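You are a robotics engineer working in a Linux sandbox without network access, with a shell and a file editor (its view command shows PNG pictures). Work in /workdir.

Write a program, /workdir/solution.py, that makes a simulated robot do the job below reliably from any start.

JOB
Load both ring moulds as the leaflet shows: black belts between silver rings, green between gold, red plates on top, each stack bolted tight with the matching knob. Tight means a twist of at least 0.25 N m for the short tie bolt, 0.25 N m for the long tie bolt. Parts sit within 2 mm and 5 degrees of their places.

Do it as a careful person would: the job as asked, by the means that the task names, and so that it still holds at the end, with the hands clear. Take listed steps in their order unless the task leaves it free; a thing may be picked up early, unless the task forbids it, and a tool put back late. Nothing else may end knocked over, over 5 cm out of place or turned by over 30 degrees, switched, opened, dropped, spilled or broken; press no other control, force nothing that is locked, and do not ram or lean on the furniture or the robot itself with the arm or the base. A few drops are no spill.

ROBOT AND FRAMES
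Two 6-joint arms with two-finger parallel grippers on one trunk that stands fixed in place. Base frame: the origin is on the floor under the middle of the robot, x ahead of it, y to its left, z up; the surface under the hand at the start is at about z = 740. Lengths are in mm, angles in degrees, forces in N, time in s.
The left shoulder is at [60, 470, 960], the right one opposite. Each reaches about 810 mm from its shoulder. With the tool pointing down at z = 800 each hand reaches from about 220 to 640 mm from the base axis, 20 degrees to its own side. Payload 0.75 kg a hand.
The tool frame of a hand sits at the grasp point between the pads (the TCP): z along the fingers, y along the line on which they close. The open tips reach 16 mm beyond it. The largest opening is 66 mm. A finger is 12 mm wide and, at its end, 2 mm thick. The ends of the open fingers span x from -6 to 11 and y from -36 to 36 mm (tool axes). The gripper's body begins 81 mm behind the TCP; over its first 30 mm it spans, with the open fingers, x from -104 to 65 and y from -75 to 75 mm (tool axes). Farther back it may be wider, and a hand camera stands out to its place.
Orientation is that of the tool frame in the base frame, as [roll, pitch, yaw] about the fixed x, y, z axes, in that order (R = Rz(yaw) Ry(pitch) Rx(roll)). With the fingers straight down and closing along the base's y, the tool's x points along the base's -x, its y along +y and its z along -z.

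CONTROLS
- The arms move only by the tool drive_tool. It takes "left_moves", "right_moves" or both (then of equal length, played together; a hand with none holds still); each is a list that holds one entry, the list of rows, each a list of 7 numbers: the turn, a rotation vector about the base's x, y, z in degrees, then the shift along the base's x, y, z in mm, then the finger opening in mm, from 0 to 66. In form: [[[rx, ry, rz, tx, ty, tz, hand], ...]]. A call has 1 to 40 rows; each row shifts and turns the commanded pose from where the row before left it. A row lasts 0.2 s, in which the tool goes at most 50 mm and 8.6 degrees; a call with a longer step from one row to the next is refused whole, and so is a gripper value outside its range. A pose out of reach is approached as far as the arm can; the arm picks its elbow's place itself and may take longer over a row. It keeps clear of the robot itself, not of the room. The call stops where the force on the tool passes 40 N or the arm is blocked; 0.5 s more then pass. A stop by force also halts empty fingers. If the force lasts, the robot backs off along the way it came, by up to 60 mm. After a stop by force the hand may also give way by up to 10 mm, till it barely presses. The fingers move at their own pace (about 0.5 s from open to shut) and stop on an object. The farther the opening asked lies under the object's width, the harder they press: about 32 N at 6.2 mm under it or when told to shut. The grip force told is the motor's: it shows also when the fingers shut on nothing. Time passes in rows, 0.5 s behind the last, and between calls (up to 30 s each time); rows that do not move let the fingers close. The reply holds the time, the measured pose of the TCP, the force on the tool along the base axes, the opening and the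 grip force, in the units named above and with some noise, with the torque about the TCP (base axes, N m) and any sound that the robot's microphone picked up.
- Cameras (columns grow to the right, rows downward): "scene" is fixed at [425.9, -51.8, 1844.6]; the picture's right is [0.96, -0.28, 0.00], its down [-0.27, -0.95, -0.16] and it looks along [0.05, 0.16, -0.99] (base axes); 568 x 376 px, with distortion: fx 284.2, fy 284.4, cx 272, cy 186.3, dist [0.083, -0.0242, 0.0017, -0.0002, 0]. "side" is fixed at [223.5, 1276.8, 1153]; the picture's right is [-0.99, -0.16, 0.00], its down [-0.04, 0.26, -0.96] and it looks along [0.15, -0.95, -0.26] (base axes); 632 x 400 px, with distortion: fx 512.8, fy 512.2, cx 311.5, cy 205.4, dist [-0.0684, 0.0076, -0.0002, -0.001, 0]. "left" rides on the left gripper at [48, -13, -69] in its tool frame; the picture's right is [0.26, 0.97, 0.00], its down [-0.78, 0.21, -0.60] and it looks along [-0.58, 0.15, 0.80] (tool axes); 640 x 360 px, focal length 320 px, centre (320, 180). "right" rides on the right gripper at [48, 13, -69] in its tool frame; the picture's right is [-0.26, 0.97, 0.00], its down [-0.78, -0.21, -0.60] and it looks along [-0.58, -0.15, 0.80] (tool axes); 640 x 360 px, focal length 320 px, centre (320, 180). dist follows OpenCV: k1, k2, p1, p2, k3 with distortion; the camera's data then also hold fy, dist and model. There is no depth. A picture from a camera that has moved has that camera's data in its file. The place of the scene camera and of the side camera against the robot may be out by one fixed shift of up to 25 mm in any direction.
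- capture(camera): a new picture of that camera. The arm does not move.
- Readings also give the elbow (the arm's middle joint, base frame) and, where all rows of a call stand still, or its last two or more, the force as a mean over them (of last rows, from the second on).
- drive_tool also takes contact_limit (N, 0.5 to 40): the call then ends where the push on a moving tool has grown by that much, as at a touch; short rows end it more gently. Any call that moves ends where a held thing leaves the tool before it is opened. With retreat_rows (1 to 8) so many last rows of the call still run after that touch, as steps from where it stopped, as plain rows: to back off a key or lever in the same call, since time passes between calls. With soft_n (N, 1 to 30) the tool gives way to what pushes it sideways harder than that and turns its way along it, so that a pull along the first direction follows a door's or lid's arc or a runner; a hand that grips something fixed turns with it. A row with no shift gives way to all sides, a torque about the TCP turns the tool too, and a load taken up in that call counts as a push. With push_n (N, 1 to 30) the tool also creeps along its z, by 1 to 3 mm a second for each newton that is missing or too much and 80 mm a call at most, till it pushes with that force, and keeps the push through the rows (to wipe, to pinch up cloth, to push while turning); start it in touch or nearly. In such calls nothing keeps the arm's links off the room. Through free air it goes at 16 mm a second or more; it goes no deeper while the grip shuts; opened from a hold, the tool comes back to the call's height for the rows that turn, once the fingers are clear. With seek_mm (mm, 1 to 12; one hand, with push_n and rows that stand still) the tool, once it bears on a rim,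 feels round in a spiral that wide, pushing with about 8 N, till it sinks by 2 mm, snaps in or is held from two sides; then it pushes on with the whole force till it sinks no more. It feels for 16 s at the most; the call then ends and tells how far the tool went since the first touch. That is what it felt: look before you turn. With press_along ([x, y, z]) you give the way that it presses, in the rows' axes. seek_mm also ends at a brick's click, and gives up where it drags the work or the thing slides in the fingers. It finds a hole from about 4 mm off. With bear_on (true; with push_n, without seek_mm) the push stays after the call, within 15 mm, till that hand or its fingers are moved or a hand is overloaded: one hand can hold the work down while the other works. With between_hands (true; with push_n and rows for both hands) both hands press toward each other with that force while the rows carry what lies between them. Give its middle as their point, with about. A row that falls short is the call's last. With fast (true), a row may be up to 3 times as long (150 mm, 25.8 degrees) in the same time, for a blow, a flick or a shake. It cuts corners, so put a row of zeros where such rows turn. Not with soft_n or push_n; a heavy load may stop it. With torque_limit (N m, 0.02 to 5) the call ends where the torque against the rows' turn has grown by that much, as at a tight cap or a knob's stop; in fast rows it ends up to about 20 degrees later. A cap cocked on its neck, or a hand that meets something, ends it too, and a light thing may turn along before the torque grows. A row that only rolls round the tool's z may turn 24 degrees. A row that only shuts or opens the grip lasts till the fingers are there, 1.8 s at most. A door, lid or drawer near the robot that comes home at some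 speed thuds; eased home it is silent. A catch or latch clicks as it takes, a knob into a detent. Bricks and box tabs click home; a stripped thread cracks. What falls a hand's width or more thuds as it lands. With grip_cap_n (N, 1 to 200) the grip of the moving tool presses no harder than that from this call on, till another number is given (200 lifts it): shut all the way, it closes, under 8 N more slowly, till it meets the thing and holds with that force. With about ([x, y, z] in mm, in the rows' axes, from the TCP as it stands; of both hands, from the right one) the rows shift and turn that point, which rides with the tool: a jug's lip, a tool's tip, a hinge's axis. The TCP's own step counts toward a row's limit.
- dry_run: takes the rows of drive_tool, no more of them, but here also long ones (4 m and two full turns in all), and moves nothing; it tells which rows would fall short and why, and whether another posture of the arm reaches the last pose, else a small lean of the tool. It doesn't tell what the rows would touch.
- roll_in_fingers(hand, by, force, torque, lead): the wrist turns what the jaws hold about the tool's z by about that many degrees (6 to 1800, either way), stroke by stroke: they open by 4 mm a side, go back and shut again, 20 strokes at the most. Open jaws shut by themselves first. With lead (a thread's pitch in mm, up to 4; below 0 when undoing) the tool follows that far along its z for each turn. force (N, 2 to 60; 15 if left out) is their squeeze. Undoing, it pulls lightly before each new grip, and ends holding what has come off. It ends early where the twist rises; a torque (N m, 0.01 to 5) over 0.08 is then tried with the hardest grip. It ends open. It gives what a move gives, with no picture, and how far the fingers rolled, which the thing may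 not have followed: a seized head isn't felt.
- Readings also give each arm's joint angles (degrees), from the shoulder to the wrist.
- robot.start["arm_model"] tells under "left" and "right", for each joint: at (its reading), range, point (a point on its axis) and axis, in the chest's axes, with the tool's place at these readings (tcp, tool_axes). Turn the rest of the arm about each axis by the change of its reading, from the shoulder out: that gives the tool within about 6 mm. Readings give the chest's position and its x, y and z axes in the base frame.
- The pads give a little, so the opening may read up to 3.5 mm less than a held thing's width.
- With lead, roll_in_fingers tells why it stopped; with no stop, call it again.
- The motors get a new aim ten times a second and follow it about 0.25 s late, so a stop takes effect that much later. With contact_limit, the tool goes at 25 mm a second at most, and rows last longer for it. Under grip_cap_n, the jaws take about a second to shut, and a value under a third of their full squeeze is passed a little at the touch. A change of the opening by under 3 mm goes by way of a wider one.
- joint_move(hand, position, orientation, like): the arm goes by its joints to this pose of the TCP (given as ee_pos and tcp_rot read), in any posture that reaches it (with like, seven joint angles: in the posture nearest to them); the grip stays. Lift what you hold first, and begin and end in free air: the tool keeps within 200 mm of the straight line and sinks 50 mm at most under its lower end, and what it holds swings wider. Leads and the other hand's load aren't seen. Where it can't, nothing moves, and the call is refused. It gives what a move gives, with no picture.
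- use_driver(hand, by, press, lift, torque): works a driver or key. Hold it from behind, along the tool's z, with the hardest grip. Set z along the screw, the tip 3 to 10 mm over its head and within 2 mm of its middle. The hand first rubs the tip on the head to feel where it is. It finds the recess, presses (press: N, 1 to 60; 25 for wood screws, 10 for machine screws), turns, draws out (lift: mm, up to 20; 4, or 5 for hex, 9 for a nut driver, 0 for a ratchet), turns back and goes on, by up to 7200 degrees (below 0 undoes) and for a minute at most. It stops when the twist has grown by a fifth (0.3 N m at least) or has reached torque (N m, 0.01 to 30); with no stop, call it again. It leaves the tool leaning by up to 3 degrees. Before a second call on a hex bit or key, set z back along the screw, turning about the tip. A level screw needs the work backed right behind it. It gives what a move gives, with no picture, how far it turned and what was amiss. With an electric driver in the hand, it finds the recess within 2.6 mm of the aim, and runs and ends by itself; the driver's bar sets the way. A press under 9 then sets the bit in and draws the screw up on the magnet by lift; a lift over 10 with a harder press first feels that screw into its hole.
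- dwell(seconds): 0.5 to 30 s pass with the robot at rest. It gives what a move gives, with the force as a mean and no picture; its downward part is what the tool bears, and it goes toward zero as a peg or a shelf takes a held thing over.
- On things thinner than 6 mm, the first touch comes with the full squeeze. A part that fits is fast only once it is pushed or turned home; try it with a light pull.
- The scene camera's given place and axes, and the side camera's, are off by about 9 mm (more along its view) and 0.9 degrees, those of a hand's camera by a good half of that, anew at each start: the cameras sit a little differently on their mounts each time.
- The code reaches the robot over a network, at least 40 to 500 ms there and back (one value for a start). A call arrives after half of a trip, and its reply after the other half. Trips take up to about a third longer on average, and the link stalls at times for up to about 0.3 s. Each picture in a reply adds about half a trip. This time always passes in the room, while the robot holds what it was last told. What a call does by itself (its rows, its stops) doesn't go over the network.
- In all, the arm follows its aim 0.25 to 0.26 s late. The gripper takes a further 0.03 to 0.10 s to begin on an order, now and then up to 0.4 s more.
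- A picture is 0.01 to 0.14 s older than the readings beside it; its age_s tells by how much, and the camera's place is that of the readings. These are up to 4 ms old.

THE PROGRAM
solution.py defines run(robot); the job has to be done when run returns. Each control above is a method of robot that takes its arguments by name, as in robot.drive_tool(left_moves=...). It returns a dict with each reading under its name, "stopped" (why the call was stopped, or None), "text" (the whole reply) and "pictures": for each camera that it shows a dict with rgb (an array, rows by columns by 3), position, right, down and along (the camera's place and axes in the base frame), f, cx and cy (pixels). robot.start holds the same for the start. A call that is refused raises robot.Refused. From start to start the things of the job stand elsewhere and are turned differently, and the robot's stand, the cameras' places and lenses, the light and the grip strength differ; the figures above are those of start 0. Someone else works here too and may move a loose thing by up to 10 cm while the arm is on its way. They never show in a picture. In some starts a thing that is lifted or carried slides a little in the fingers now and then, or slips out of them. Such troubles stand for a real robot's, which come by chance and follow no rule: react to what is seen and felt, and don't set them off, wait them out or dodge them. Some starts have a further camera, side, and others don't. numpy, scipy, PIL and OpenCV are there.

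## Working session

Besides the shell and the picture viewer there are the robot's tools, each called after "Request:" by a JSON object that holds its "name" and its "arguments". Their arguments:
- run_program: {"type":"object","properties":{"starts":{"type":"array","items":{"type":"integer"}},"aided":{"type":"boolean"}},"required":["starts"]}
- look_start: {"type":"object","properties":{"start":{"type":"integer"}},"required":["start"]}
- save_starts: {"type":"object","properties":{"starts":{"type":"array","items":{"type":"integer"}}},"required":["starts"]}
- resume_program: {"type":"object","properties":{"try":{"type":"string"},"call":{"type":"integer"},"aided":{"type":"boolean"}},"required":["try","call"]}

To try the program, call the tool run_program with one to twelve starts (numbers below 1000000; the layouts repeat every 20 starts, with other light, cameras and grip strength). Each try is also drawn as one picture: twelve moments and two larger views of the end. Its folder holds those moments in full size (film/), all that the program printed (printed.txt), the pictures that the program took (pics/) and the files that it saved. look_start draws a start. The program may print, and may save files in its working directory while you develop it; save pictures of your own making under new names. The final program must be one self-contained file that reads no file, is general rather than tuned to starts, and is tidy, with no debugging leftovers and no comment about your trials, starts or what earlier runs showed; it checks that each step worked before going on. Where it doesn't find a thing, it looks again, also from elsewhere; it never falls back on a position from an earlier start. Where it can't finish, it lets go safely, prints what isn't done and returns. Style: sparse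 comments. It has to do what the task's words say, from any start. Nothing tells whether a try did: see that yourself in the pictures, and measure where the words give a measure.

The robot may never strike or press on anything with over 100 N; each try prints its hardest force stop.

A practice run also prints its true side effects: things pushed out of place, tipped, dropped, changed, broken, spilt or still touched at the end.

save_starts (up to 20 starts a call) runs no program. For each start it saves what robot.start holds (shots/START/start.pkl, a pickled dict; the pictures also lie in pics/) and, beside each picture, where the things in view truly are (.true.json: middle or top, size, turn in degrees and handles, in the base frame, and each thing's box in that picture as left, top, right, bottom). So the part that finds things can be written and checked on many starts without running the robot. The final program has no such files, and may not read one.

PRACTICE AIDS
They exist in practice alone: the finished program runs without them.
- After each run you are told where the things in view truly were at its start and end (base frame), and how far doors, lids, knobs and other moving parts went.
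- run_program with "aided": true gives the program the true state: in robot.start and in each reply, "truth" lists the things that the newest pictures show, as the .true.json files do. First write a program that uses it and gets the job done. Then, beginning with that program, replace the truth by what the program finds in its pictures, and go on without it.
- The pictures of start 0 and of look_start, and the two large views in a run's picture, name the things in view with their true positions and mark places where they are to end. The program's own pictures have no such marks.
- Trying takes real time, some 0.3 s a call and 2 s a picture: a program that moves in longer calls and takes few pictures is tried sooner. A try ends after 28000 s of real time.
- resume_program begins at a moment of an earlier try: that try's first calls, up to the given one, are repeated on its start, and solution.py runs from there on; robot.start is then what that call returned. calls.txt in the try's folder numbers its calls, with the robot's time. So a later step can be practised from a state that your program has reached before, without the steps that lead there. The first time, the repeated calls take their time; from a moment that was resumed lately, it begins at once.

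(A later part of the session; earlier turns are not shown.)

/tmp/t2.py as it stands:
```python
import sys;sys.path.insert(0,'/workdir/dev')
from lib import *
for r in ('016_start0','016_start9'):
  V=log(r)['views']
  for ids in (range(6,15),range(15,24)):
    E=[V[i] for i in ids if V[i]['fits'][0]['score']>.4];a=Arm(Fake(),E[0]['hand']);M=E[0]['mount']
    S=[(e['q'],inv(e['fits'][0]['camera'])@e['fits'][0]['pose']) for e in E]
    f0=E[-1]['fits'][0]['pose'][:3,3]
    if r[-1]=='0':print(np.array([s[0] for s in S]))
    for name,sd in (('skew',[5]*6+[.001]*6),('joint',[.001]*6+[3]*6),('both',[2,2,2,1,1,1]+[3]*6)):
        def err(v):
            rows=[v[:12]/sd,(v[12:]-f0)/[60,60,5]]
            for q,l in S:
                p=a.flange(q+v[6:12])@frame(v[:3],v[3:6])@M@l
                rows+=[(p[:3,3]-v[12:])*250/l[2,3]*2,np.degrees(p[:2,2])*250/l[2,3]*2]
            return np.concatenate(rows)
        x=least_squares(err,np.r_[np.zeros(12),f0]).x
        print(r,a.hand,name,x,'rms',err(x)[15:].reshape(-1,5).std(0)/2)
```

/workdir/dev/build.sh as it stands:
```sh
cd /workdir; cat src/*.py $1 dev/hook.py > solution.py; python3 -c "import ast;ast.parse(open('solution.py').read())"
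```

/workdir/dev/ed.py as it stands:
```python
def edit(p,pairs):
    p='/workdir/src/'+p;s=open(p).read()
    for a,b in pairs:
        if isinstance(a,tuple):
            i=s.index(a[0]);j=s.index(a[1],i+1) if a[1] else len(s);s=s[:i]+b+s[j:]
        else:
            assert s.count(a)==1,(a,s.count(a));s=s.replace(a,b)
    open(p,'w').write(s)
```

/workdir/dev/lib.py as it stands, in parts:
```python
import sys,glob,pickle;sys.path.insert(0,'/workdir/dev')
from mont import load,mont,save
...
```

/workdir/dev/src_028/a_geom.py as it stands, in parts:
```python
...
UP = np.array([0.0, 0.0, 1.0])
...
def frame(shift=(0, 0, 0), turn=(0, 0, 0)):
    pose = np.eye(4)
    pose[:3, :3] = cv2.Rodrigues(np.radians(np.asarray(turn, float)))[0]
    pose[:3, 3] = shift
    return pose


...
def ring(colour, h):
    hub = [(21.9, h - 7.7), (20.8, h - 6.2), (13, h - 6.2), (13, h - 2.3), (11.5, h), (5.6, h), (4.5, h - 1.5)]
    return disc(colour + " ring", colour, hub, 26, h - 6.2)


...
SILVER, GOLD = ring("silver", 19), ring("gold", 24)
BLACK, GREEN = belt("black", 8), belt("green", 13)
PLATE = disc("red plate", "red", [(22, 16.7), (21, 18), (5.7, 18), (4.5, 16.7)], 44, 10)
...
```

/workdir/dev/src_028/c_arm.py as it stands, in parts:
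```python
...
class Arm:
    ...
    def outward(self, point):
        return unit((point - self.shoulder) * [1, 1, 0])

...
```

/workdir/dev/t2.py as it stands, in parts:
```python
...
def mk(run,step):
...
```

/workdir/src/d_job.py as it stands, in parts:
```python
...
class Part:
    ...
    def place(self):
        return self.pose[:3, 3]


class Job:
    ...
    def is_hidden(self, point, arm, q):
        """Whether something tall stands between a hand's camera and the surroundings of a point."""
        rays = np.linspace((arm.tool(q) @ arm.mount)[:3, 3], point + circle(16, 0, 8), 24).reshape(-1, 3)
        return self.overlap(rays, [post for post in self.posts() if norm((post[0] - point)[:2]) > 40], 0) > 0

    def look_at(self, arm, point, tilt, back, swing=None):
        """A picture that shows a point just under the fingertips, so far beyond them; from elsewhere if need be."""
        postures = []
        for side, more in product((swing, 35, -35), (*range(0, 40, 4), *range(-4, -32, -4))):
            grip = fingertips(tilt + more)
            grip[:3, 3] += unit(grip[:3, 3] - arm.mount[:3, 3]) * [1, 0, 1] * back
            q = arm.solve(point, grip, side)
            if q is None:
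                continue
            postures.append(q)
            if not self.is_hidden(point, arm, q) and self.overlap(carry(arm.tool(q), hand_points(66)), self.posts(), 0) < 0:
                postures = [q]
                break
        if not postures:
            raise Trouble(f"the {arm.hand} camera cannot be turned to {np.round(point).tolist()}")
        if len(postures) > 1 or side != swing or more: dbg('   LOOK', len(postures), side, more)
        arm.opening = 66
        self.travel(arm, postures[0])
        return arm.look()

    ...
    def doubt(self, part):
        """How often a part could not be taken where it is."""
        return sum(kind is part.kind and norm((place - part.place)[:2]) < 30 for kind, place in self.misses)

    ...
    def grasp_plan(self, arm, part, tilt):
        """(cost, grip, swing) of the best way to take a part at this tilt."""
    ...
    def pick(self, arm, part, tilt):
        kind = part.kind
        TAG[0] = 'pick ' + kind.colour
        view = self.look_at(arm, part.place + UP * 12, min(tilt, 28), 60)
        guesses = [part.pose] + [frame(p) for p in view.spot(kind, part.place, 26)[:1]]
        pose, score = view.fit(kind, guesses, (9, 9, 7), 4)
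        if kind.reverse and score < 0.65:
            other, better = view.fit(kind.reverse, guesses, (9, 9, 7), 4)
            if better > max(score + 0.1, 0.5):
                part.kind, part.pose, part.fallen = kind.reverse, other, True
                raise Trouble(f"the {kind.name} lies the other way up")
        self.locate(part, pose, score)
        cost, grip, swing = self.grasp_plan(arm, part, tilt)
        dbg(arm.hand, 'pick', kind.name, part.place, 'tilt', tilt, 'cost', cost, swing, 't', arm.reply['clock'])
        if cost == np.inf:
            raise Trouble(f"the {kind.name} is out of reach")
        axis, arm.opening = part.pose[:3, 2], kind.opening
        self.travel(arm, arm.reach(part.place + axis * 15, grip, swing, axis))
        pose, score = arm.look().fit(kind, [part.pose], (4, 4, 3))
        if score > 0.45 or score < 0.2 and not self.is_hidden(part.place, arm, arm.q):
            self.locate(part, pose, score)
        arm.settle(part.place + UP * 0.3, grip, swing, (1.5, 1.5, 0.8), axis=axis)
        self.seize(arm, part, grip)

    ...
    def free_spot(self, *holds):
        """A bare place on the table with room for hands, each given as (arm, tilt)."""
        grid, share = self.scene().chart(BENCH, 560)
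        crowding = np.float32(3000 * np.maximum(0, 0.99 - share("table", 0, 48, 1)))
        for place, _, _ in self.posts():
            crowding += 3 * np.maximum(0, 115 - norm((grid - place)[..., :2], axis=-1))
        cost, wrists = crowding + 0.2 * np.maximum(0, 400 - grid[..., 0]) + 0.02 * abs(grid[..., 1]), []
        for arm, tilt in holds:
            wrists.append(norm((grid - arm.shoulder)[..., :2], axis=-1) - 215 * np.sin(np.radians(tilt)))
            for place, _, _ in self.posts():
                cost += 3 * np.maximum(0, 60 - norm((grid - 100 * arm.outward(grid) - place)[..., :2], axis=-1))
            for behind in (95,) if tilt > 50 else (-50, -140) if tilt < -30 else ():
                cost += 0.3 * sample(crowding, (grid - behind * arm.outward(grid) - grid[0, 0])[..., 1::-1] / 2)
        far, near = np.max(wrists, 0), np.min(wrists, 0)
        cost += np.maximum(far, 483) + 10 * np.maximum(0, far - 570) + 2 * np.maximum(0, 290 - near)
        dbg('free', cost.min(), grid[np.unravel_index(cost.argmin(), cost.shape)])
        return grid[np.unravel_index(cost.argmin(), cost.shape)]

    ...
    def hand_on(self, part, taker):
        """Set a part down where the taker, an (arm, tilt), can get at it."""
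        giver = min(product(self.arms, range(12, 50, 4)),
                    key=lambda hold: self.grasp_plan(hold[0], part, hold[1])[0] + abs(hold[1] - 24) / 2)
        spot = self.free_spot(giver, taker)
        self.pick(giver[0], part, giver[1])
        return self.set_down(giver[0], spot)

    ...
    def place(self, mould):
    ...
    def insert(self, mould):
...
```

```bash
cd /workdir; cat > /tmp/p7.py <<'E'
import sys;sys.path.insert(0,'/workdir/dev')
from ed import edit
edit('d_job.py',[
('> 40], 0) > 0','> 45], 6) > 0'),
('''min(tilt, 28), 60)
''','''min(tilt, 28), 60, (None, 30, -30)[self.doubt(part) % 3])
'''),
('product((swing, 35, -35),','product((swing, None, 35, -35),'),
])
E
python3 /tmp/p7.py; cd dev; cat > t3.py <<'E'
from t2 import *
import lib
Arm.look=lambda s:None
Job.travel=lambda s,a,q:setattr(a,'q',q)
msgs=[]
lib.dbg=lambda *a:msgs.append(a)
for s in (2,5,6,7,8,10,12,14,15,16,17,18):
    out=[]
    for st in (0,13,16):
        try: job=mk(f'028_start{s}',st)
        except IndexError: continue
        for m in job.moulds:
            for name,f in (('insp',lambda:job.look_at(m.arm,m.top+UP*(m.top_kind.height+6),m.tilt,30)),('sock',lambda:job.look_at(m.arm,m.socket+UP*17,15,90))):
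                msgs.clear();f()
                if msgs: out.append((st,name,m.ring.colour,msgs[0][1:]))
        for p in job.parts:
            a=min(job.arms,key=lambda a:norm(a.shoulder-p.place));msgs.clear();t=time.time();job.look_at(a,p.place+UP*12,24,60)
            if msgs: out.append((st,p.kind.colour,p.place[:2].round().tolist(),msgs[0][1:],round(time.time()-t,1)))
    print(s,out)
E
python3 t3.py
```

```text
2 []
5 []
6 [(0, 'green', [308.0, -354.0], (1, None, -4), 0.0)]
7 []
8 [(0, 'green', [276.0, -414.0], (1, None, -12), 0.0), (13, 'green', [576.0, -414.0], (1, None, -16), 0.0)]
10 [(0, 'silver', [664.0, -64.0], (1, None, 4), 0.0)]
12 [(0, 'green', [316.0, -372.0], (1, None, -4), 0.0)]
14 []
15 [(0, 'green', [572.0, 232.0], (1, None, -4), 0.0)]
16 []
17 []
18 []
```

```bash
cd /workdir/dev; cat > t4.py <<'E'
from t2 import *
job=mk('028_start8',13);L,R=job.arms
s=job.moulds[1].socket
for kind in (GREEN,GOLD,PLATE):
  for d in (55,70,85,100,120):
    p=Part(kind,frame(np.r_[(s+d*R.outward(s))[:2],740]));job.parts=[p]
    print(kind.name,d,[(t,round(float(c)),sw) for t in (12,24,36) for c,g,sw in [job.grasp_plan(R,p,t)]])
job=mk('028_start8',1);L,R=job.arms
print(job.free_spot((R,12),(R,24)),job.free_spot((L,24),(R,24)))
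E
python3 t4.py
```

```text
green belt 55 [(12, 54, 55), (24, 34, 55), (36, 132, None)]
green belt 70 [(12, 45, 20), (24, 54, 55), (36, 132, None)]
green belt 85 [(12, 25, 20), (24, 54, 55), (36, 74, 55)]
green belt 100 [(12, 5, 20), (24, 14, 55), (36, 14, 55)]
green belt 120 [(12, 0, None), (24, 5, 20), (36, 5, 20)]
gold ring 55 [(12, 105, -20), (24, 129, -35), (36, 132, None)]
gold ring 70 [(12, 89, -35), (24, 114, 55), (36, 132, None)]
gold ring 85 [(12, 40, None), (24, 89, 35), (36, 74, 55)]
gold ring 100 [(12, 9, 35), (24, 49, 35), (36, 74, 55)]
gold ring 120 [(12, 0, None), (24, 9, 35), (36, 54, 55)]
red plate 55 [(12, 105, -20), (24, 129, -35), (36, 132, None)]
red plate 70 [(12, 89, -35), (24, 125, -20), (36, 132, None)]
red plate 85 [(12, 49, 35), (24, 125, -20), (36, 114, 55)]
red plate 100 [(12, 9, 35), (24, 89, 35), (36, 74, 55)]
red plate 120 [(12, 0, None), (24, 9, 35), (36, 54, 55)]
free 492.68 [ 586. -484.  740.]
free 503.08 [304. -44. 740.]
[ 586. -484.  740.] [304. -44. 740.]
```

```bash
cd /workdir; cat > dev/t5.py <<'E'
from t2 import *
import lib;lib.dbg=lambda *a:0
for s in (2,5,6,7,8,10,12,14,15,16,17,18):
    o=[]
    for st in (2,12):
        job=mk(f'028_start{s}',st);L,R=job.arms;o+=[job.free_spot((R,24),(L,job.moulds[0].tilt))[:2].tolist()]
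    print(s,o,end=' ')
E
cd dev; python3 t5.py; echo; python3 - <<'E'
from ed import edit
edit('d_job.py',[('60 - norm((grid - 100 * arm.outward','95 - norm((grid - 70 * arm.outward'),('product(self.arms, range(12, 50, 4))','product(self.arms, range(-8, 50, 4))')])
E
python3 t5.py; python3 t4.py | tail -1
```

```text
2 [[382.0, 0.0], [350.0, -16.0]] 5 [[400.0, -12.0], [400.0, -12.0]] 6 [[378.0, 0.0], [378.0, 0.0]] 7 [[290.0, -54.0], [376.0, 4.0]] 8 [[304.0, -44.0], [304.0, 44.0]] 10 [[382.0, 0.0], [382.0, 0.0]] 12 [[382.0, 0.0], [382.0, 0.0]] 14 [[376.0, 4.0], [374.0, 2.0]] 15 [[380.0, 0.0], [382.0, 0.0]] 16 [[348.0, 32.0], [382.0, 0.0]] 17 [[400.0, -12.0], [400.0, -12.0]] 18 [[382.0, 0.0], [382.0, 0.0]] 
2 [[382.0, 0.0], [350.0, -16.0]] 5 [[400.0, -12.0], [400.0, -12.0]] 6 [[378.0, 0.0], [378.0, 0.0]] 7 [[290.0, -54.0], [376.0, 4.0]] 8 [[304.0, -44.0], [304.0, 44.0]] 10 [[382.0, 0.0], [382.0, 0.0]] 12 [[382.0, 0.0], [382.0, 0.0]] 14 [[376.0, 4.0], [374.0, 2.0]] 15 [[380.0, 0.0], [382.0, 0.0]] 16 [[348.0, 32.0], [382.0, 0.0]] 17 [[400.0, -12.0], [400.0, -12.0]] 18 [[382.0, 0.0], [382.0, 0.0]] [ 584. -512.  740.] [304. -44. 740.]
```

```bash
cd /workdir; sed -n '1,/^Arm.send=send_/p' dev/inject.py | sed 's/^P_PART,P_BOLT,MAXB=.*/P_PART,P_BOLT,MAXB=0,0.7,1/' > dev/inject2.py; sh dev/build.sh dev/inject2.py
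```

```text
(no output)
```

Request:
{"name": "run_program", "arguments": {"starts": [100,101,103,104,105,106,108,109,111,113,117,119], "aided": true}}

```text
start 100: the program ran to its end; ended at 2381 s after 1229 calls; force stops 0; side effects: none; picture: runs/029_start100/film.png
truly, at the start (base frame, mm): narrow raw belt middle [371.0, 432.0, 744.0], turned -168.0 degrees; narrow mould ring middle [372.0, -79.0, 749.0], turned -73.0 degrees; narrow raw belt middle [673.0, -211.0, 744.0], turned -69.0 degrees; narrow mould ring middle [509.0, -253.0, 749.0], turned -96.0 degrees; narrow raw belt middle [389.0, 242.0, 744.0], turned -64.0 degrees; narrow mould ring middle [604.0, -126.0, 749.0], turned -89.0 degrees; narrow raw belt middle [396.0, 141.0, 744.0], turned -94.0 degrees; closing plate middle [493.0, 315.0, 749.0], turned -106.0 degrees; wide raw belt middle [576.0, 205.0, 746.0], turned -96.0 degrees; wide mould ring middle [520.0, -349.0, 752.0], turned -69.0 degrees; wide raw belt middle [503.0, 433.0, 746.0], turned -84.0 degrees; wide mould ring middle [376.0, -223.0, 752.0], turned -91.0 degrees; wide raw belt middle [417.0, -326.0, 746.0], turned -72.0 degrees; wide mould ring middle [503.0, -122.0, 752.0], turned -118.0 degrees; wide raw belt middle [584.0, 294.0, 746.0], turned -93.0 degrees; closing plate middle [386.0, 336.0, 749.0], turned -64.0 degrees
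truly, at the end (base frame, mm): narrow raw belt middle [540.0, 105.0, 766.0], turned 157.0 degrees; narrow mould ring middle [540.0, 105.0, 778.0], turned -52.0 degrees; narrow raw belt middle [541.0, 105.0, 804.0], turned -3.0 degrees; narrow mould ring middle [541.0, 105.0, 790.0], turned -50.0 degrees; narrow raw belt middle [541.0, 105.0, 779.0], turned -70.0 degrees; narrow mould ring middle [541.0, 105.0, 803.0], turned -47.0 degrees; narrow raw belt middle [541.0, 105.0, 791.0], turned -83.0 degrees; closing plate middle [540.0, -5.0, 835.0], turned -148.0 degrees; wide raw belt middle [540.0, -5.0, 804.0], turned -129.0 degrees; wide mould ring middle [540.0, -5.0, 821.0], turned -40.0 degrees; wide raw belt middle [540.0, -5.0, 786.0], turned -147.0 degrees; wide mould ring middle [540.0, -5.0, 785.0], turned -88.0 degrees; wide raw belt middle [540.0, -5.0, 769.0], turned -55.0 degrees; wide mould ring middle [540.0, -5.0, 803.0], turned -113.0 degrees; wide raw belt middle [540.0, -5.0, 821.0], turned -139.0 degrees; closing plate middle [541.0, 105.0, 815.0], turned -84.0 degrees
Both moulds are loaded and bolted.

start 101: the program ran to its end; ended at 2104 s after 1099 calls; force stops 0; side effects: none; picture: runs/029_start101/film.png
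truly, at the start (base frame, mm): narrow raw belt middle [367.0, 396.0, 744.0], turned -91.0 degrees; narrow mould ring middle [415.0, -79.0, 749.0], turned -119.0 degrees; narrow raw belt middle [616.0, -245.0, 744.0], turned -109.0 degrees; narrow mould ring middle [500.0, -274.0, 749.0], turned -76.0 degrees; narrow raw belt middle [433.0, 79.0, 744.0], turned -109.0 degrees; narrow mould ring middle [617.0, -153.0, 749.0], turned -113.0 degrees; narrow raw belt middle [458.0, 166.0, 744.0], turned 102.0 degrees; closing plate middle [499.0, 274.0, 749.0], turned -97.0 degrees; wide raw belt middle [576.0, 150.0, 746.0], turned 113.0 degrees; wide mould ring middle [495.0, -367.0, 752.0], turned -92.0 degrees; wide raw belt middle [500.0, 375.0, 746.0], turned -93.0 degrees; wide mould ring middle [380.0, -256.0, 752.0], turned -100.0 degrees; wide raw belt middle [406.0, -395.0, 746.0], turned -91.0 degrees; wide mould ring middle [494.0, -184.0, 752.0], turned -98.0 degrees; wide raw belt middle [596.0, 280.0, 746.0], turned -104.0 degrees; closing plate middle [375.0, 276.0, 749.0], turned -87.0 degrees
truly, at the end (base frame, mm): narrow raw belt middle [540.0, 55.0, 766.0], turned -111.0 degrees; narrow mould ring middle [540.0, 55.0, 778.0], turned -102.0 degrees; narrow raw belt middle [539.0, 55.0, 804.0], turned -55.0 degrees; narrow mould ring middle [540.0, 55.0, 790.0], turned -28.0 degrees; narrow raw belt middle [540.0, 55.0, 779.0], turned -98.0 degrees; narrow mould ring middle [539.0, 55.0, 803.0], turned -65.0 degrees; narrow raw belt middle [539.0, 55.0, 791.0], turned 104.0 degrees; closing plate middle [540.0, -55.0, 835.0], turned -150.0 degrees; wide raw belt middle [541.0, -55.0, 804.0], turned 74.0 degrees; wide mould ring middle [541.0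, -55.0, 803.0], turned -65.0 degrees; wide raw belt middle [541.0, -55.0, 786.0], turned -148.0 degrees; wide mould ring middle [540.0, -55.0, 785.0], turned -94.0 degrees; wide raw belt middle [540.0, -55.0, 769.0], turned -77.0 degrees; wide mould ring middle [540.0, -55.0, 821.0], turned -92.0 degrees; wide raw belt middle [540.0, -55.0, 821.0], turned -157.0 degrees; closing plate middle [539.0, 55.0, 815.0], turned -93.0 degrees
Both moulds are loaded and bolted.

start 103: the program ran to its end; ended at 2795 s after 1292 calls; force stops 0; side effects: none; picture: runs/029_start103/film.png
truly, at the start (base frame, mm): narrow raw belt middle [408.0, 318.0, 744.0], turned 93.0 degrees; narrow mould ring middle [360.0, -227.0, 749.0], turned -69.0 degrees; narrow raw belt middle [565.0, -365.0, 744.0], turned -118.0 degrees; narrow mould ring middle [471.0, -356.0, 749.0], turned 85.0 degrees; narrow raw belt middle [361.0, 61.0, 744.0], turned -80.0 degrees; narrow mould ring middle [604.0, -264.0, 749.0], turned 17.0 degrees; narrow raw belt middle [448.0, 56.0, 744.0], turned -76.0 degrees; closing plate middle [505.0, 178.0, 749.0], turned -94.0 degrees; wide raw belt middle [572.0, 82.0, 746.0], turned -92.0 degrees; wide mould ring middle [518.0, -490.0, 752.0], turned -75.0 degrees; wide raw belt middle [500.0, 270.0, 746.0], turned -61.0 degrees; wide mould ring middle [377.0, -356.0, 752.0], turned -91.0 degrees; wide raw belt middle [394.0, -471.0, 746.0], turned -116.0 degrees; wide mould ring middle [481.0, -263.0, 752.0], turned -91.0 degrees; wide raw belt middle [656.0, 183.0, 746.0], turned -88.0 degrees; closing plate middle [415.0, 155.0, 749.0], turned -100.0 degrees
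truly, at the end (base frame, mm): narrow raw belt middle [540.0, -45.0, 779.0], turned 63.0 degrees; narrow mould ring middle [540.0, -45.0, 778.0], turned -41.0 degrees; narrow raw belt middle [540.0, -45.0, 804.0], turned -168.0 degrees; narrow mould ring middle [540.0, -45.0, 790.0], turned 124.0 degrees; narrow raw belt middle [540.0, -45.0, 766.0], turned -74.0 degrees; narrow mould ring middle [540.0, -45.0, 803.0], turned 51.0 degrees; narrow raw belt middle [540.0, -45.0, 791.0], turned -79.0 degrees; closing plate middle [540.0, -154.0, 835.0], turned -137.0 degrees; wide raw belt middle [540.0, -154.0, 804.0], turned -128.0 degrees; wide mould ring middle [540.0, -154.0, 821.0], turned -38.0 degrees; wide raw belt middle [540.0, -154.0, 786.0], turned -118.0 degrees; wide mould ring middle [540.0, -155.0, 785.0], turned -76.0 degrees; wide raw belt middle [540.0, -155.0, 769.0], turned -80.0 degrees; wide mould ring middle [540.0, -154.0, 803.0], turned -81.0 degrees; wide raw belt middle [540.0, -154.0, 821.0], turned -141.0 degrees; closing plate middle [540.0, -45.0, 815.0], turned -111.0 degrees
Both moulds are loaded and bolted.

start 104: the program ran to its end; ended at 1504 s after 655 calls; force stops 5, the hardest at 40 N; side effects: none; picture: runs/029_start104/film.png
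truly, at the start (base frame, mm): narrow raw belt middle [357.0, 275.0, 744.0], turned -74.0 degrees; narrow mould ring middle [409.0, -139.0, 749.0], turned -109.0 degrees; narrow raw belt middle [604.0, -372.0, 744.0], turned -92.0 degrees; narrow mould ring middle [485.0, -352.0, 749.0], turned -90.0 degrees; narrow raw belt middle [374.0, -33.0, 744.0], turned -81.0 degrees; narrow mould ring middle [601.0, -293.0, 749.0], turned -88.0 degrees; narrow raw belt middle [457.0, 70.0, 744.0], turned -78.0 degrees; closing plate middle [488.0, 154.0, 749.0], turned -96.0 degrees; wide raw belt middle [591.0, 72.0, 746.0], turned -104.0 degrees; wide mould ring middle [502.0, -456.0, 752.0], turned -70.0 degrees; wide raw belt middle [484.0, 253.0, 746.0], turned -102.0 degrees; wide mould ring middle [388.0, -361.0, 752.0], turned 109.0 degrees; wide raw belt middle [392.0, -451.0, 746.0], turned -65.0 degrees; wide mould ring middle [509.0, -257.0, 752.0], turned -98.0 degrees; wide raw belt middle [670.0, 195.0, 746.0], turned 10.0 degrees; closing plate middle [374.0, 179.0, 749.0], turned 17.0 degrees
truly, at the end (base frame, mm): narrow raw belt middle [540.0, -45.0, 766.0], turned -89.0 degrees; narrow mould ring middle [540.0, -45.0, 778.0], turned -93.0 degrees; narrow raw belt middle [539.0, -45.0, 804.0], turned -32.0 degrees; narrow mould ring middle [539.0, -45.0, 791.0], turned -42.0 degrees; narrow raw belt middle [539.0, -45.0, 779.0], turned -63.0 degrees; narrow mould ring middle [539.0, -45.0, 803.0], turned -43.0 degrees; narrow raw belt middle [539.0, -45.0, 791.0], turned -75.0 degrees; closing plate middle [540.0, -155.0, 835.0], turned -153.0 degrees; wide raw belt middle [539.0, -155.0, 804.0], turned -156.0 degrees; wide mould ring middle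 [539.0, -155.0, 803.0], turned -55.0 degrees; wide raw belt middle [539.0, -155.0, 786.0], turned -159.0 degrees; wide mould ring middle [540.0, -155.0, 785.0], turned 119.0 degrees; wide raw belt middle [540.0, -155.0, 769.0], turned -36.0 degrees; wide mould ring middle [540.0, -155.0, 821.0], turned -106.0 degrees; wide raw belt middle [540.0, -155.0, 822.0], turned -61.0 degrees; closing plate middle [539.0, -46.0, 815.0], turned 15.0 degrees
Stopped: the short tie bolt could not be screwed down. Not done: short tie bolt on the silver mould, long tie bolt on the gold mould

start 105: the program ran to its end; ended at 1827 s after 1086 calls; force stops 0; side effects: none; picture: runs/029_start105/film.png
truly, at the start (base frame, mm): narrow raw belt middle [369.0, 293.0, 744.0], turned -53.0 degrees; narrow mould ring middle [368.0, -177.0, 749.0], turned -112.0 degrees; narrow raw belt middle [619.0, -390.0, 744.0], turned -80.0 degrees; narrow mould ring middle [475.0, -368.0, 749.0], turned -90.0 degrees; narrow raw belt middle [354.0, 77.0, 744.0], turned -80.0 degrees; narrow mould ring middle [606.0, -268.0, 749.0], turned -138.0 degrees; narrow raw belt middle [469.0, 82.0, 744.0], turned -83.0 degrees; closing plate middle [499.0, 179.0, 749.0], turned -82.0 degrees; wide raw belt middle [610.0, 58.0, 746.0], turned -114.0 degrees; wide mould ring middle [509.0, -466.0, 752.0], turned 159.0 degrees; wide raw belt middle [522.0, 299.0, 746.0], turned -87.0 degrees; wide mould ring middle [379.0, -370.0, 752.0], turned -102.0 degrees; wide raw belt middle [408.0, -471.0, 746.0], turned -67.0 degrees; wide mould ring middle [503.0, -272.0, 752.0], turned -124.0 degrees; wide raw belt middle [589.0, 153.0, 746.0], turned -92.0 degrees; closing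 plate middle [380.0, 166.0, 749.0], turned -94.0 degrees
truly, at the end (base frame, mm): narrow raw belt middle [540.0, -45.0, 779.0], turned -68.0 degrees; narrow mould ring middle [540.0, -45.0, 778.0], turned -94.0 degrees; narrow raw belt middle [541.0, -46.0, 804.0], turned 0.0 degrees; narrow mould ring middle [540.0, -46.0, 790.0], turned -41.0 degrees; narrow raw belt middle [540.0, -45.0, 766.0], turned -76.0 degrees; narrow mould ring middle [541.0, -46.0, 803.0], turned -95.0 degrees; narrow raw belt middle [540.0, -46.0, 791.0], turned -87.0 degrees; closing plate middle [540.0, -155.0, 835.0], turned -127.0 degrees; wide raw belt middle [540.0, -155.0, 821.0], turned -153.0 degrees; wide mould ring middle [540.0, -155.0, 820.0], turned -171.0 degrees; wide raw belt middle [540.0, -155.0, 786.0], turned -143.0 degrees; wide mould ring middle [540.0, -155.0, 785.0], turned -87.0 degrees; wide raw belt middle [540.0, -155.0, 769.0], turned -46.0 degrees; wide mould ring middle [540.0, -155.0, 803.0], turned -116.0 degrees; wide raw belt middle [540.0, -155.0, 804.0], turned -139.0 degrees; closing plate middle [541.0, -46.0, 815.0], turned -98.0 degrees
Both moulds are loaded and bolted.

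start 106: the program ran to its end; ended at 2224 s after 1142 calls; force stops 0; side effects: none; picture: runs/029_start106/film.png
truly, at the start (base frame, mm): narrow raw belt middle [330.0, 392.0, 744.0], turned -75.0 degrees; narrow mould ring middle [346.0, -106.0, 749.0], turned -163.0 degrees; narrow raw belt middle [620.0, -236.0, 744.0], turned -76.0 degrees; narrow mould ring middle [430.0, -231.0, 749.0], turned -78.0 degrees; narrow raw belt middle [337.0, 157.0, 744.0], turned -107.0 degrees; narrow mould ring middle [598.0, -126.0, 749.0], turned -99.0 degrees; narrow raw belt middle [428.0, 204.0, 744.0], turned -75.0 degrees; closing plate middle [440.0, 312.0, 749.0], turned -97.0 degrees; wide raw belt middle [540.0, 239.0, 746.0], turned -100.0 degrees; wide mould ring middle [430.0, -340.0, 752.0], turned -95.0 degrees; wide raw belt middle [436.0, 449.0, 746.0], turned -63.0 degrees; wide mould ring middle [336.0, -229.0, 752.0], turned 178.0 degrees; wide raw belt middle [310.0, -352.0, 746.0], turned -19.0 degrees; wide mould ring middle [442.0, -139.0, 752.0], turned -87.0 degrees; wide raw belt middle [547.0, 338.0, 746.0], turned -75.0 degrees; closing plate middle [311.0, 312.0, 749.0], turned -89.0 degrees
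truly, at the end (base frame, mm): narrow raw belt middle [490.0, 105.0, 766.0], turned -94.0 degrees; narrow mould ring middle [490.0, 105.0, 778.0], turned -140.0 degrees; narrow raw belt middle [491.0, 104.0, 804.0], turned -63.0 degrees; narrow mould ring middle [491.0, 105.0, 790.0], turned -40.0 degrees; narrow raw belt middle [490.0, 105.0, 779.0], turned -89.0 degrees; narrow mould ring middle [491.0, 104.0, 803.0], turned -61.0 degrees; narrow raw belt middle [491.0, 105.0, 791.0], turned -76.0 degrees; closing plate middle [490.0, -4.0, 835.0], turned -142.0 degrees; wide raw belt middle [490.0, -4.0, 804.0], turned -140.0 degrees; wide mould ring middle [490.0, -4.0, 803.0], turned -68.0 degrees; wide raw belt middle [490.0, -5.0, 786.0], turned -122.0 degrees; wide mould ring middle [490.0, -5.0, 785.0], turned -178.0 degrees; wide raw belt middle [490.0, -5.0, 769.0], turned 0.0 degrees; wide mould ring middle [490.0, -4.0, 821.0], turned -80.0 degrees; wide raw belt middle [490.0, -4.0, 821.0], turned -125.0 degrees; closing plate middle [491.0, 104.0, 815.0], turned -99.0 degrees
Both moulds are loaded and bolted.

start 108: the program ran to its end; ended at 2127 s after 1123 calls; force stops 0; side effects: none; picture: runs/029_start108/film.png
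truly, at the start (base frame, mm): narrow raw belt middle [268.0, 299.0, 744.0], turned -85.0 degrees; narrow mould ring middle [298.0, -224.0, 749.0], turned -107.0 degrees; narrow raw belt middle [526.0, -315.0, 744.0], turned -3.0 degrees; narrow mould ring middle [391.0, -312.0, 749.0], turned -90.0 degrees; narrow raw belt middle [344.0, 13.0, 744.0], turned -91.0 degrees; narrow mould ring middle [488.0, -210.0, 749.0], turned -79.0 degrees; narrow raw belt middle [292.0, 100.0, 744.0], turned -56.0 degrees; closing plate middle [396.0, 224.0, 749.0], turned -108.0 degrees; wide raw belt middle [494.0, 105.0, 746.0], turned -114.0 degrees; wide mould ring middle [395.0, -403.0, 752.0], turned -82.0 degrees; wide raw belt middle [399.0, 346.0, 746.0], turned -73.0 degrees; wide mould ring middle [304.0, -316.0, 752.0], turned -90.0 degrees; wide raw belt middle [276.0, -415.0, 746.0], turned 125.0 degrees; wide mould ring middle [388.0, -223.0, 752.0], turned -106.0 degrees; wide raw belt middle [541.0, 208.0, 746.0], turned 138.0 degrees; closing plate middle [258.0, 223.0, 749.0], turned -91.0 degrees
truly, at the end (base frame, mm): narrow raw belt middle [440.0, 5.0, 766.0], turned -91.0 degrees; narrow mould ring middle [440.0, 5.0, 778.0], turned -77.0 degrees; narrow raw belt middle [440.0, 4.0, 804.0], turned 78.0 degrees; narrow mould ring middle [441.0, 4.0, 790.0], turned -42.0 degrees; narrow raw belt middle [440.0, 4.0, 791.0], turned -82.0 degrees; narrow mould ring middle [440.0, 4.0, 803.0], turned -40.0 degrees; narrow raw belt middle [440.0, 4.0, 779.0], turned -37.0 degrees; closing plate middle [441.0, -105.0, 835.0], turned -146.0 degrees; wide raw belt middle [441.0, -105.0, 804.0], turned -154.0 degrees; wide mould ring middle [441.0, -105.0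, 821.0], turned -54.0 degrees; wide raw belt middle [440.0, -105.0, 786.0], turned -129.0 degrees; wide mould ring middle [440.0, -105.0, 785.0], turned -81.0 degrees; wide raw belt middle [440.0, -105.0, 769.0], turned 151.0 degrees; wide mould ring middle [440.0, -105.0, 803.0], turned -100.0 degrees; wide raw belt middle [441.0, -105.0, 821.0], turned 84.0 degrees; closing plate middle [440.0, 5.0, 815.0], turned -89.0 degrees
Both moulds are loaded and bolted.

start 109: the program ran to its end; ended at 2079 s after 1120 calls; force stops 0; side effects: none; picture: runs/029_start109/film.png
truly, at the start (base frame, mm): narrow raw belt middle [413.0, 351.0, 744.0], turned -106.0 degrees; narrow mould ring middle [507.0, -173.0, 749.0], turned -98.0 degrees; narrow raw belt middle [597.0, -227.0, 744.0], turned -93.0 degrees; narrow mould ring middle [489.0, -255.0, 749.0], turned -95.0 degrees; narrow raw belt middle [421.0, 170.0, 744.0], turned -98.0 degrees; narrow mould ring middle [684.0, -179.0, 749.0], turned 124.0 degrees; narrow raw belt middle [551.0, 185.0, 744.0], turned -93.0 degrees; closing plate middle [554.0, 271.0, 749.0], turned -78.0 degrees; wide raw belt middle [682.0, 145.0, 746.0], turned -103.0 degrees; wide mould ring middle [558.0, -404.0, 752.0], turned -110.0 degrees; wide raw belt middle [554.0, 363.0, 746.0], turned -99.0 degrees; wide mould ring middle [401.0, -273.0, 752.0], turned -93.0 degrees; wide raw belt middle [453.0, -383.0, 746.0], turned -105.0 degrees; wide mould ring middle [474.0, -75.0, 752.0], turned -108.0 degrees; wide raw belt middle [672.0, 232.0, 746.0], turned -74.0 degrees; closing plate middle [458.0, 263.0, 749.0], turned 179.0 degrees
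truly, at the end (base frame, mm): narrow raw belt middle [590.0, 55.0, 766.0], turned -125.0 degrees; narrow mould ring middle [590.0, 54.0, 790.0], turned -63.0 degrees; narrow raw belt middle [590.0, 54.0, 804.0], turned -49.0 degrees; narrow mould ring middle [590.0, 55.0, 778.0], turned -54.0 degrees; narrow raw belt middle [590.0, 54.0, 779.0], turned -93.0 degrees; narrow mould ring middle [590.0, 54.0, 803.0], turned 169.0 degrees; narrow raw belt middle [590.0, 54.0, 791.0], turned -100.0 degrees; closing plate middle [590.0, -55.0, 835.0], turned -129.0 degrees; wide raw belt middle [590.0, -56.0, 821.0], turned -146.0 degrees; wide mould ring middle [590.0, -56.0, 820.0], turned -82.0 degrees; wide raw belt middle [590.0, -55.0, 786.0], turned -157.0 degrees; wide mould ring middle [590.0, -55.0, 785.0], turned -86.0 degrees; wide raw belt middle [590.0, -55.0, 769.0], turned -81.0 degrees; wide mould ring middle [590.0, -56.0, 803.0], turned -116.0 degrees; wide raw belt middle [590.0, -56.0, 804.0], turned -129.0 degrees; closing plate middle [590.0, 55.0, 815.0], turned 165.0 degrees
Both moulds are loaded and bolted.

start 111: the program ran to its end; ended at 2078 s after 1131 calls; force stops 0; side effects: none; picture: runs/029_start111/film.png
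truly, at the start (base frame, mm): narrow raw belt middle [354.0, 370.0, 744.0], turned -6.0 degrees; narrow mould ring middle [358.0, -135.0, 749.0], turned -124.0 degrees; narrow raw belt middle [531.0, -276.0, 744.0], turned -151.0 degrees; narrow mould ring middle [440.0, -296.0, 749.0], turned -83.0 degrees; narrow raw belt middle [340.0, 156.0, 744.0], turned -82.0 degrees; narrow mould ring middle [558.0, -182.0, 749.0], turned 167.0 degrees; narrow raw belt middle [428.0, 155.0, 744.0], turned -128.0 degrees; closing plate middle [442.0, 251.0, 749.0], turned -90.0 degrees; wide raw belt middle [597.0, 169.0, 746.0], turned -73.0 degrees; wide mould ring middle [454.0, -395.0, 752.0], turned -101.0 degrees; wide raw belt middle [456.0, 359.0, 746.0], turned 104.0 degrees; wide mould ring middle [323.0, -264.0, 752.0], turned -77.0 degrees; wide raw belt middle [324.0, -356.0, 746.0], turned -96.0 degrees; wide mould ring middle [455.0, -191.0, 752.0], turned -93.0 degrees; wide raw belt middle [579.0, 286.0, 746.0], turned -92.0 degrees; closing plate middle [344.0, 255.0, 749.0], turned -94.0 degrees
truly, at the end (base frame, mm): narrow raw belt middle [490.0, 55.0, 779.0], turned -46.0 degrees; narrow mould ring middle [490.0, 55.0, 778.0], turned -102.0 degrees; narrow raw belt middle [491.0, 54.0, 804.0], turned -96.0 degrees; narrow mould ring middle [490.0, 54.0, 790.0], turned -40.0 degrees; narrow raw belt middle [490.0, 55.0, 766.0], turned -75.0 degrees; narrow mould ring middle [491.0, 54.0, 803.0], turned -164.0 degrees; narrow raw belt middle [490.0, 54.0, 791.0], turned -130.0 degrees; closing plate middle [490.0, -55.0, 835.0], turned -129.0 degrees; wide raw belt middle [490.0, -54.0, 821.0], turned -116.0 degrees; wide mould ring middle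 [490.0, -54.0, 803.0], turned -63.0 degrees; wide raw belt middle [490.0, -54.0, 786.0], turned 57.0 degrees; wide mould ring middle [490.0, -55.0, 785.0], turned -66.0 degrees; wide raw belt middle [490.0, -55.0, 769.0], turned -73.0 degrees; wide mould ring middle [490.0, -54.0, 821.0], turned -81.0 degrees; wide raw belt middle [490.0, -54.0, 804.0], turned -147.0 degrees; closing plate middle [491.0, 54.0, 815.0], turned -106.0 degrees
Both moulds are loaded and bolted.

start 113: the program ran to its end; ended at 2153 s after 1144 calls; force stops 0; side effects: none; picture: runs/029_start113/film.png
truly, at the start (base frame, mm): narrow raw belt middle [343.0, 416.0, 744.0], turned -27.0 degrees; narrow mould ring middle [365.0, -114.0, 749.0], turned -84.0 degrees; narrow raw belt middle [541.0, -271.0, 744.0], turned -109.0 degrees; narrow mould ring middle [433.0, -313.0, 749.0], turned -83.0 degrees; narrow raw belt middle [342.0, 160.0, 744.0], turned -97.0 degrees; narrow mould ring middle [597.0, -160.0, 749.0], turned -83.0 degrees; narrow raw belt middle [453.0, 154.0, 744.0], turned -83.0 degrees; closing plate middle [436.0, 259.0, 749.0], turned -87.0 degrees; wide raw belt middle [623.0, 195.0, 746.0], turned -38.0 degrees; wide mould ring middle [468.0, -408.0, 752.0], turned -123.0 degrees; wide raw belt middle [461.0, 390.0, 746.0], turned -85.0 degrees; wide mould ring middle [314.0, -260.0, 752.0], turned -75.0 degrees; wide raw belt middle [341.0, -367.0, 746.0], turned -78.0 degrees; wide mould ring middle [445.0, -182.0, 752.0], turned -90.0 degrees; wide raw belt middle [530.0, 263.0, 746.0], turned -93.0 degrees; closing plate middle [353.0, 292.0, 749.0], turned -77.0 degrees
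truly, at the end (base frame, mm): narrow raw belt middle [491.0, 54.0, 779.0], turned -51.0 degrees; narrow mould ring middle [490.0, 55.0, 778.0], turned -65.0 degrees; narrow raw belt middle [490.0, 54.0, 804.0], turned -36.0 degrees; narrow mould ring middle [491.0, 54.0, 790.0], turned -41.0 degrees; narrow raw belt middle [490.0, 55.0, 766.0], turned -84.0 degrees; narrow mould ring middle [491.0, 54.0, 803.0], turned -42.0 degrees; narrow raw belt middle [491.0, 54.0, 791.0], turned -83.0 degrees; closing plate middle [490.0, -56.0, 835.0], turned -127.0 degrees; wide raw belt middle [490.0, -56.0, 821.0], turned -81.0 degrees; wide mould ring middle [490.0, -56.0, 820.0], turned -93.0 degrees; wide raw belt middle [490.0, -55.0, 786.0], turned -136.0 degrees; wide mould ring middle [490.0, -55.0, 785.0], turned -79.0 degrees; wide raw belt middle [490.0, -55.0, 769.0], turned -67.0 degrees; wide mould ring middle [490.0, -55.0, 803.0], turned -86.0 degrees; wide raw belt middle [490.0, -56.0, 804.0], turned -148.0 degrees; closing plate middle [490.0, 54.0, 815.0], turned -85.0 degrees
Both moulds are loaded and bolted.

start 117: the program ran to its end; ended at 2157 s after 1166 calls; force stops 0; side effects: none; picture: runs/029_start117/film.png
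truly, at the start (base frame, mm): narrow raw belt middle [495.0, 385.0, 744.0], turned -64.0 degrees; narrow mould ring middle [408.0, -100.0, 749.0], turned -56.0 degrees; narrow raw belt middle [721.0, -291.0, 744.0], turned -119.0 degrees; narrow mould ring middle [504.0, -317.0, 749.0], turned -82.0 degrees; narrow raw belt middle [395.0, 85.0, 744.0], turned -68.0 degrees; narrow mould ring middle [597.0, -208.0, 749.0], turned -89.0 degrees; narrow raw belt middle [485.0, 119.0, 744.0], turned -94.0 degrees; closing plate middle [487.0, 211.0, 749.0], turned -89.0 degrees; wide raw belt middle [587.0, 127.0, 746.0], turned -72.0 degrees; wide mould ring middle [504.0, -405.0, 752.0], turned -111.0 degrees; wide raw belt middle [482.0, 295.0, 746.0], turned -106.0 degrees; wide mould ring middle [403.0, -325.0, 752.0], turned -115.0 degrees; wide raw belt middle [409.0, -454.0, 746.0], turned 43.0 degrees; wide mould ring middle [484.0, -228.0, 752.0], turned -89.0 degrees; wide raw belt middle [601.0, 229.0, 746.0], turned -45.0 degrees; closing plate middle [405.0, 200.0, 749.0], turned -88.0 degrees
truly, at the end (base frame, mm): narrow raw belt middle [540.0, 4.0, 791.0], turned -97.0 degrees; narrow mould ring middle [540.0, 5.0, 778.0], turned -43.0 degrees; narrow raw belt middle [540.0, 4.0, 804.0], turned -72.0 degrees; narrow mould ring middle [540.0, 4.0, 790.0], turned -41.0 degrees; narrow raw belt middle [540.0, 5.0, 766.0], turned -61.0 degrees; narrow mould ring middle [541.0, 4.0, 803.0], turned -51.0 degrees; narrow raw belt middle [540.0, 4.0, 779.0], turned -96.0 degrees; closing plate middle [540.0, -105.0, 835.0], turned -132.0 degrees; wide raw belt middle [540.0, -104.0, 804.0], turned -109.0 degrees; wide mould ring middle [540.0, -104.0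, 820.0], turned -84.0 degrees; wide raw belt middle [540.0, -105.0, 786.0], turned -161.0 degrees; wide mould ring middle [540.0, -105.0, 785.0], turned -104.0 degrees; wide raw belt middle [540.0, -105.0, 769.0], turned 71.0 degrees; wide mould ring middle [540.0, -105.0, 803.0], turned -83.0 degrees; wide raw belt middle [540.0, -105.0, 821.0], turned -101.0 degrees; closing plate middle [540.0, 5.0, 815.0], turned -98.0 degrees
Both moulds are loaded and bolted.

start 119: the program ran to its end; ended at 2325 s after 1107 calls; force stops 0; side effects: none; picture: runs/029_start119/film.png
truly, at the start (base frame, mm): narrow raw belt middle [449.0, 336.0, 744.0], turned -64.0 degrees; narrow mould ring middle [558.0, -235.0, 749.0], turned -97.0 degrees; narrow raw belt middle [718.0, -276.0, 744.0], turned -106.0 degrees; narrow mould ring middle [552.0, -358.0, 749.0], turned -178.0 degrees; narrow raw belt middle [415.0, 115.0, 744.0], turned -100.0 degrees; narrow mould ring middle [692.0, -187.0, 749.0], turned -106.0 degrees; narrow raw belt middle [505.0, 122.0, 744.0], turned -100.0 degrees; closing plate middle [530.0, 217.0, 749.0], turned -94.0 degrees; wide raw belt middle [660.0, 137.0, 746.0], turned -93.0 degrees; wide mould ring middle [543.0, -453.0, 752.0], turned -109.0 degrees; wide raw belt middle [564.0, 340.0, 746.0], turned 113.0 degrees; wide mould ring middle [455.0, -306.0, 752.0], turned -82.0 degrees; wide raw belt middle [447.0, -426.0, 746.0], turned -65.0 degrees; wide mould ring middle [465.0, -138.0, 752.0], turned -154.0 degrees; wide raw belt middle [652.0, 220.0, 746.0], turned -110.0 degrees; closing plate middle [423.0, 213.0, 749.0], turned -60.0 degrees
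truly, at the end (base frame, mm): narrow raw belt middle [590.0, 4.0, 779.0], turned -88.0 degrees; narrow mould ring middle [590.0, 4.0, 790.0], turned -60.0 degrees; narrow raw belt middle [590.0, 4.0, 804.0], turned -60.0 degrees; narrow mould ring middle [590.0, 5.0, 778.0], turned -126.0 degrees; narrow raw belt middle [590.0, 5.0, 766.0], turned -94.0 degrees; narrow mould ring middle [590.0, 4.0, 803.0], turned -70.0 degrees; narrow raw belt middle [590.0, 4.0, 791.0], turned -105.0 degrees; closing plate middle [590.0, -106.0, 835.0], turned -136.0 degrees; wide raw belt middle [590.0, -106.0, 821.0], turned -132.0 degrees; wide mould ring middle [590.0, -106.0, 820.0], turned -73.0 degrees; wide raw belt middle [590.0, -105.0, 786.0], turned 54.0 degrees; wide mould ring middle [590.0, -105.0, 785.0], turned -69.0 degrees; wide raw belt middle [590.0, -105.0, 769.0], turned -36.0 degrees; wide mould ring middle [590.0, -105.0, 803.0], turned -160.0 degrees; wide raw belt middle [590.0, -106.0, 804.0], turned 176.0 degrees; closing plate middle [591.0, 4.0, 815.0], turned -69.0 degrees
Both moulds are loaded and bolted.
```

```bash
cd /workdir; for s in 100 101 103 105 106 108 109 111 113 117 119; do echo -n "$s: "; grep -E "DROP|TROUBLE|UNPROVED|NUDGE" runs/029_start$s/dbg.txt | grep -v injected | cut -c1-60 | sed 's/TROUBLE //;s/ \[.*//' | uniq -c | tr -s ' ' | tr '\n' ';'; echo; done; sed -n '/STEP 16/,$p' runs/029_start104/dbg.txt | grep -v hunt | cut -c1-150 | head -50
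```

```text
100:  4 NUDGE; 1 stopped in row 8 (right hand): the held thing left t; 1 stopped in row 11 (right hand): the held thing left ; 2 the silver ring is not where it was; 1 the upturned silver ring is not where it was; 1 DROP short tie bolt;
101:  1 stopped in row 11 (left hand): the held thing left t; 1 the green belt is not where it was; 1 stopped in row 9 (right hand): the held thing left t; 1 stopped in row 25 (right hand): the held thing left ; 1 stopped in row 15 (left hand): the held thing left t; 1 stopped in row 13 (right hand): the held thing left ;
103:  1 stopped in row 13 (left hand): the held thing left t; 1 stopped in row 8 (right hand): the held thing left t; 1 the silver ring is not where it was; 1 stopped in row 11 (left hand): the held thing left t; 1 the black belt is not where it was; 1 NUDGE; 1 DROP short tie bolt; 1 the fingers missed the short tie bolt; 1 DROP long tie bolt;
105:  1 stopped in row 10 (left hand): the held thing left t; 1 DROP long tie bolt;
106:  1 stopped in row 13 (left hand): the held thing left t; 1 stopped in row 9 (right hand): the held thing left t; 1 DROP short tie bolt; 1 the short tie bolt is not where it was; 1 stopped in row 15 (left hand): the held thing left t;
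108:  1 NUDGE; 1 the green belt is not where it was; 1 DROP short tie bolt; 1 the short tie bolt is not where it was; 1 DROP long tie bolt;
109:  1 the fingers missed the green belt; 1 DROP long tie bolt;
111:  1 the black belt is not where it was; 1 stopped in row 12 (left hand): the held thing left t; 1 stopped in row 10 (left hand): the held thing left t; 1 stopped in row 8 (left hand): the held thing left th; 1 NUDGE; 1 DROP long tie bolt; 1 the long tie bolt is not where it was;
113:  2 NUDGE; 1 DROP short tie bolt; 1 DROP long tie bolt;
117:  1 DROP short tie bolt; 1 the short tie bolt is not where it was; 1 DROP long tie bolt;
119:  1 DROP long tie bolt;
STEP 16 silver call 535
bolt tilt 40
   v119 short tie bolt [593.8 261.4 791.9] d [-1.3  2.4 -3.1] lean [-0.3  0.1] sc 0.82
   v120 short tie bolt [593.  261.5 793.4] d [-0.8  0.2  1.6] lean [ 0.1 -0.2] sc 0.82
   settle [593.  261.5 793.4] miss [ 0.3 -0.1  0.1] calls 1
   gap 35.5 32.6
   v121 short tie bolt [593.3 263.9 848.5] d [-0.1  0.1 -0.1] lean [0.  0.6] sc 0.74
DROP short tie bolt [568.   14.2 906. ] gap 0.0
TROUBLE injected drop
   v122 short tie bolt [542.1 -46.  828. ] d [ 1.2 -0.4  1.8] lean [-0.4  0.2] sc 0.12
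bolt tilt 40
   v123 short tie bolt [577.2 264.9 777.2] d [-17.8   5.9 -17.8] lean [1.2 0.1] sc 0.27
FOUND short tie bolt [620.6  14.2 748.3] 75.74 0.65
right lying [620.6  14.2 748.3] [-0.4 -0.9  0.2] cost 222.2 slant 35.06
free 1205.94 [344. -88. 740.]
ANCHOR [ 0.2 20.3 49.7] [ 40.1 572.9 -28.1   0.8  47.8 134. ]
   v126 short tie bolt [617.7   9.3 754.1] d [-3.  -5.   5.9] lean [-22.9 -51. ] sc 0.59
TROUBLE stopped in row 9 (right hand): the force on the tool passed its limit at 40 N (the readings are from after the stop); the commanded pose is no
   v127 short tie bolt [533.6 -47.3 830.8] d [-7.2 -1.6  4.6] lean [ 0.7 -0.7] sc 0.12
bolt tilt 40
   v128 short tie bolt [575.7 265.  779.2] d [-19.3   6.  -15.8] lean [ 1.3 -0.2] sc 0.23
strays [614.  -4. 750.] [646.  28. 750.] [540.2 -45.7 755.8] [ 543.8 -152.3  755.9]
   LOOK 1 35 12
ANCHOR [-0.5  1.6  9.6] [ 29.8 583.1 117.7  15.9  15.5 -47.3]
FOUND short tie bolt [617.3  11.7 753.5] 76.87 0.74
right lying [617.3  11.7 753.5] [-0.4 -0.9  0.2] cost 220 slant 36.34
free 1188.07 [344. -86. 740.]
ANCHOR [-2.  17.7 45.5] [ 40.1 568.8 -23.1   0.8  47.8 134.2]
   v130 short tie bolt [618.    9.4 754.2] d [ 0.7 -2.3  0.7] lean [-22.8 -51.1] sc 0.54
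TROUBLE stopped in row 8 (right hand): the force on the tool passed its limit at 40 N (the readings are from after the stop); the commanded pose is no
   v131 short tie bolt [547.2 -49.7 823.5] d [ 6.4 -4.1 -2.7] lean [-0.3  0.4] sc 0.11
bolt tilt 40
   v132 short tie bolt [579.  264.1 774. ] d [-16.    5.1 -21. ] lean [0.2 0.2] sc 0.26
strays [610.  -2. 750.] [644.  28. 750.] [540.2 -45.7 755.8] [ 543.8 -152.3  755.9]
   LOOK 1 35 12
FOUND short tie bolt [617.7  11.8 753.1] 76.72 0.75
right lying [617.7  11.8 753.1] [-0.4 -0.9  0.2] cost 220 slant 36.41
free 1187.45 [344. -86. 740.]
ANCHOR [-2.3 21.  45.8] [ 40.1 569.2 -23.5   0.8  47.8 133.5]
   v134 short tie bolt [617.9   9.3 754.2] d [ 0.1 -2.6  1.1] lean [-22.8 -51.1] sc 0.57
TROUBLE stopped in row 8 (right hand): the force on the tool passed its limit at 40 N (the readings are from after the stop); the commanded pose is no
   v135 short tie bolt [539.7 -47.2 827.9] d [-1.2 -1.6  1.7] lean [-0.8  0.3] sc 0.11
bolt tilt 40
   v136 short tie bolt [575.5 265.5 779.1] d [-19.5   6.5 -15.9] lean [ 1.  -0.7] sc 0.24
strays [614.  -4. 750.] [646.  28. 750.] [540.2 -45.7 755.8] [ 543.8 -152.3  755.9]
   LOOK 1 35 12
FOUND short tie bolt [616.7  11.8 752.9] 76.54 0.78
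right lying [616.7  11.8 752.9] [-0.4 -0.9  0.2] cost 220 slant 36.45
free 1188.53 [344. -86. 740.]
ANCHOR [-0.7 16.6 44.7] [ 40.1 568.5 -23.6   0.8  47.8 132.9]
```

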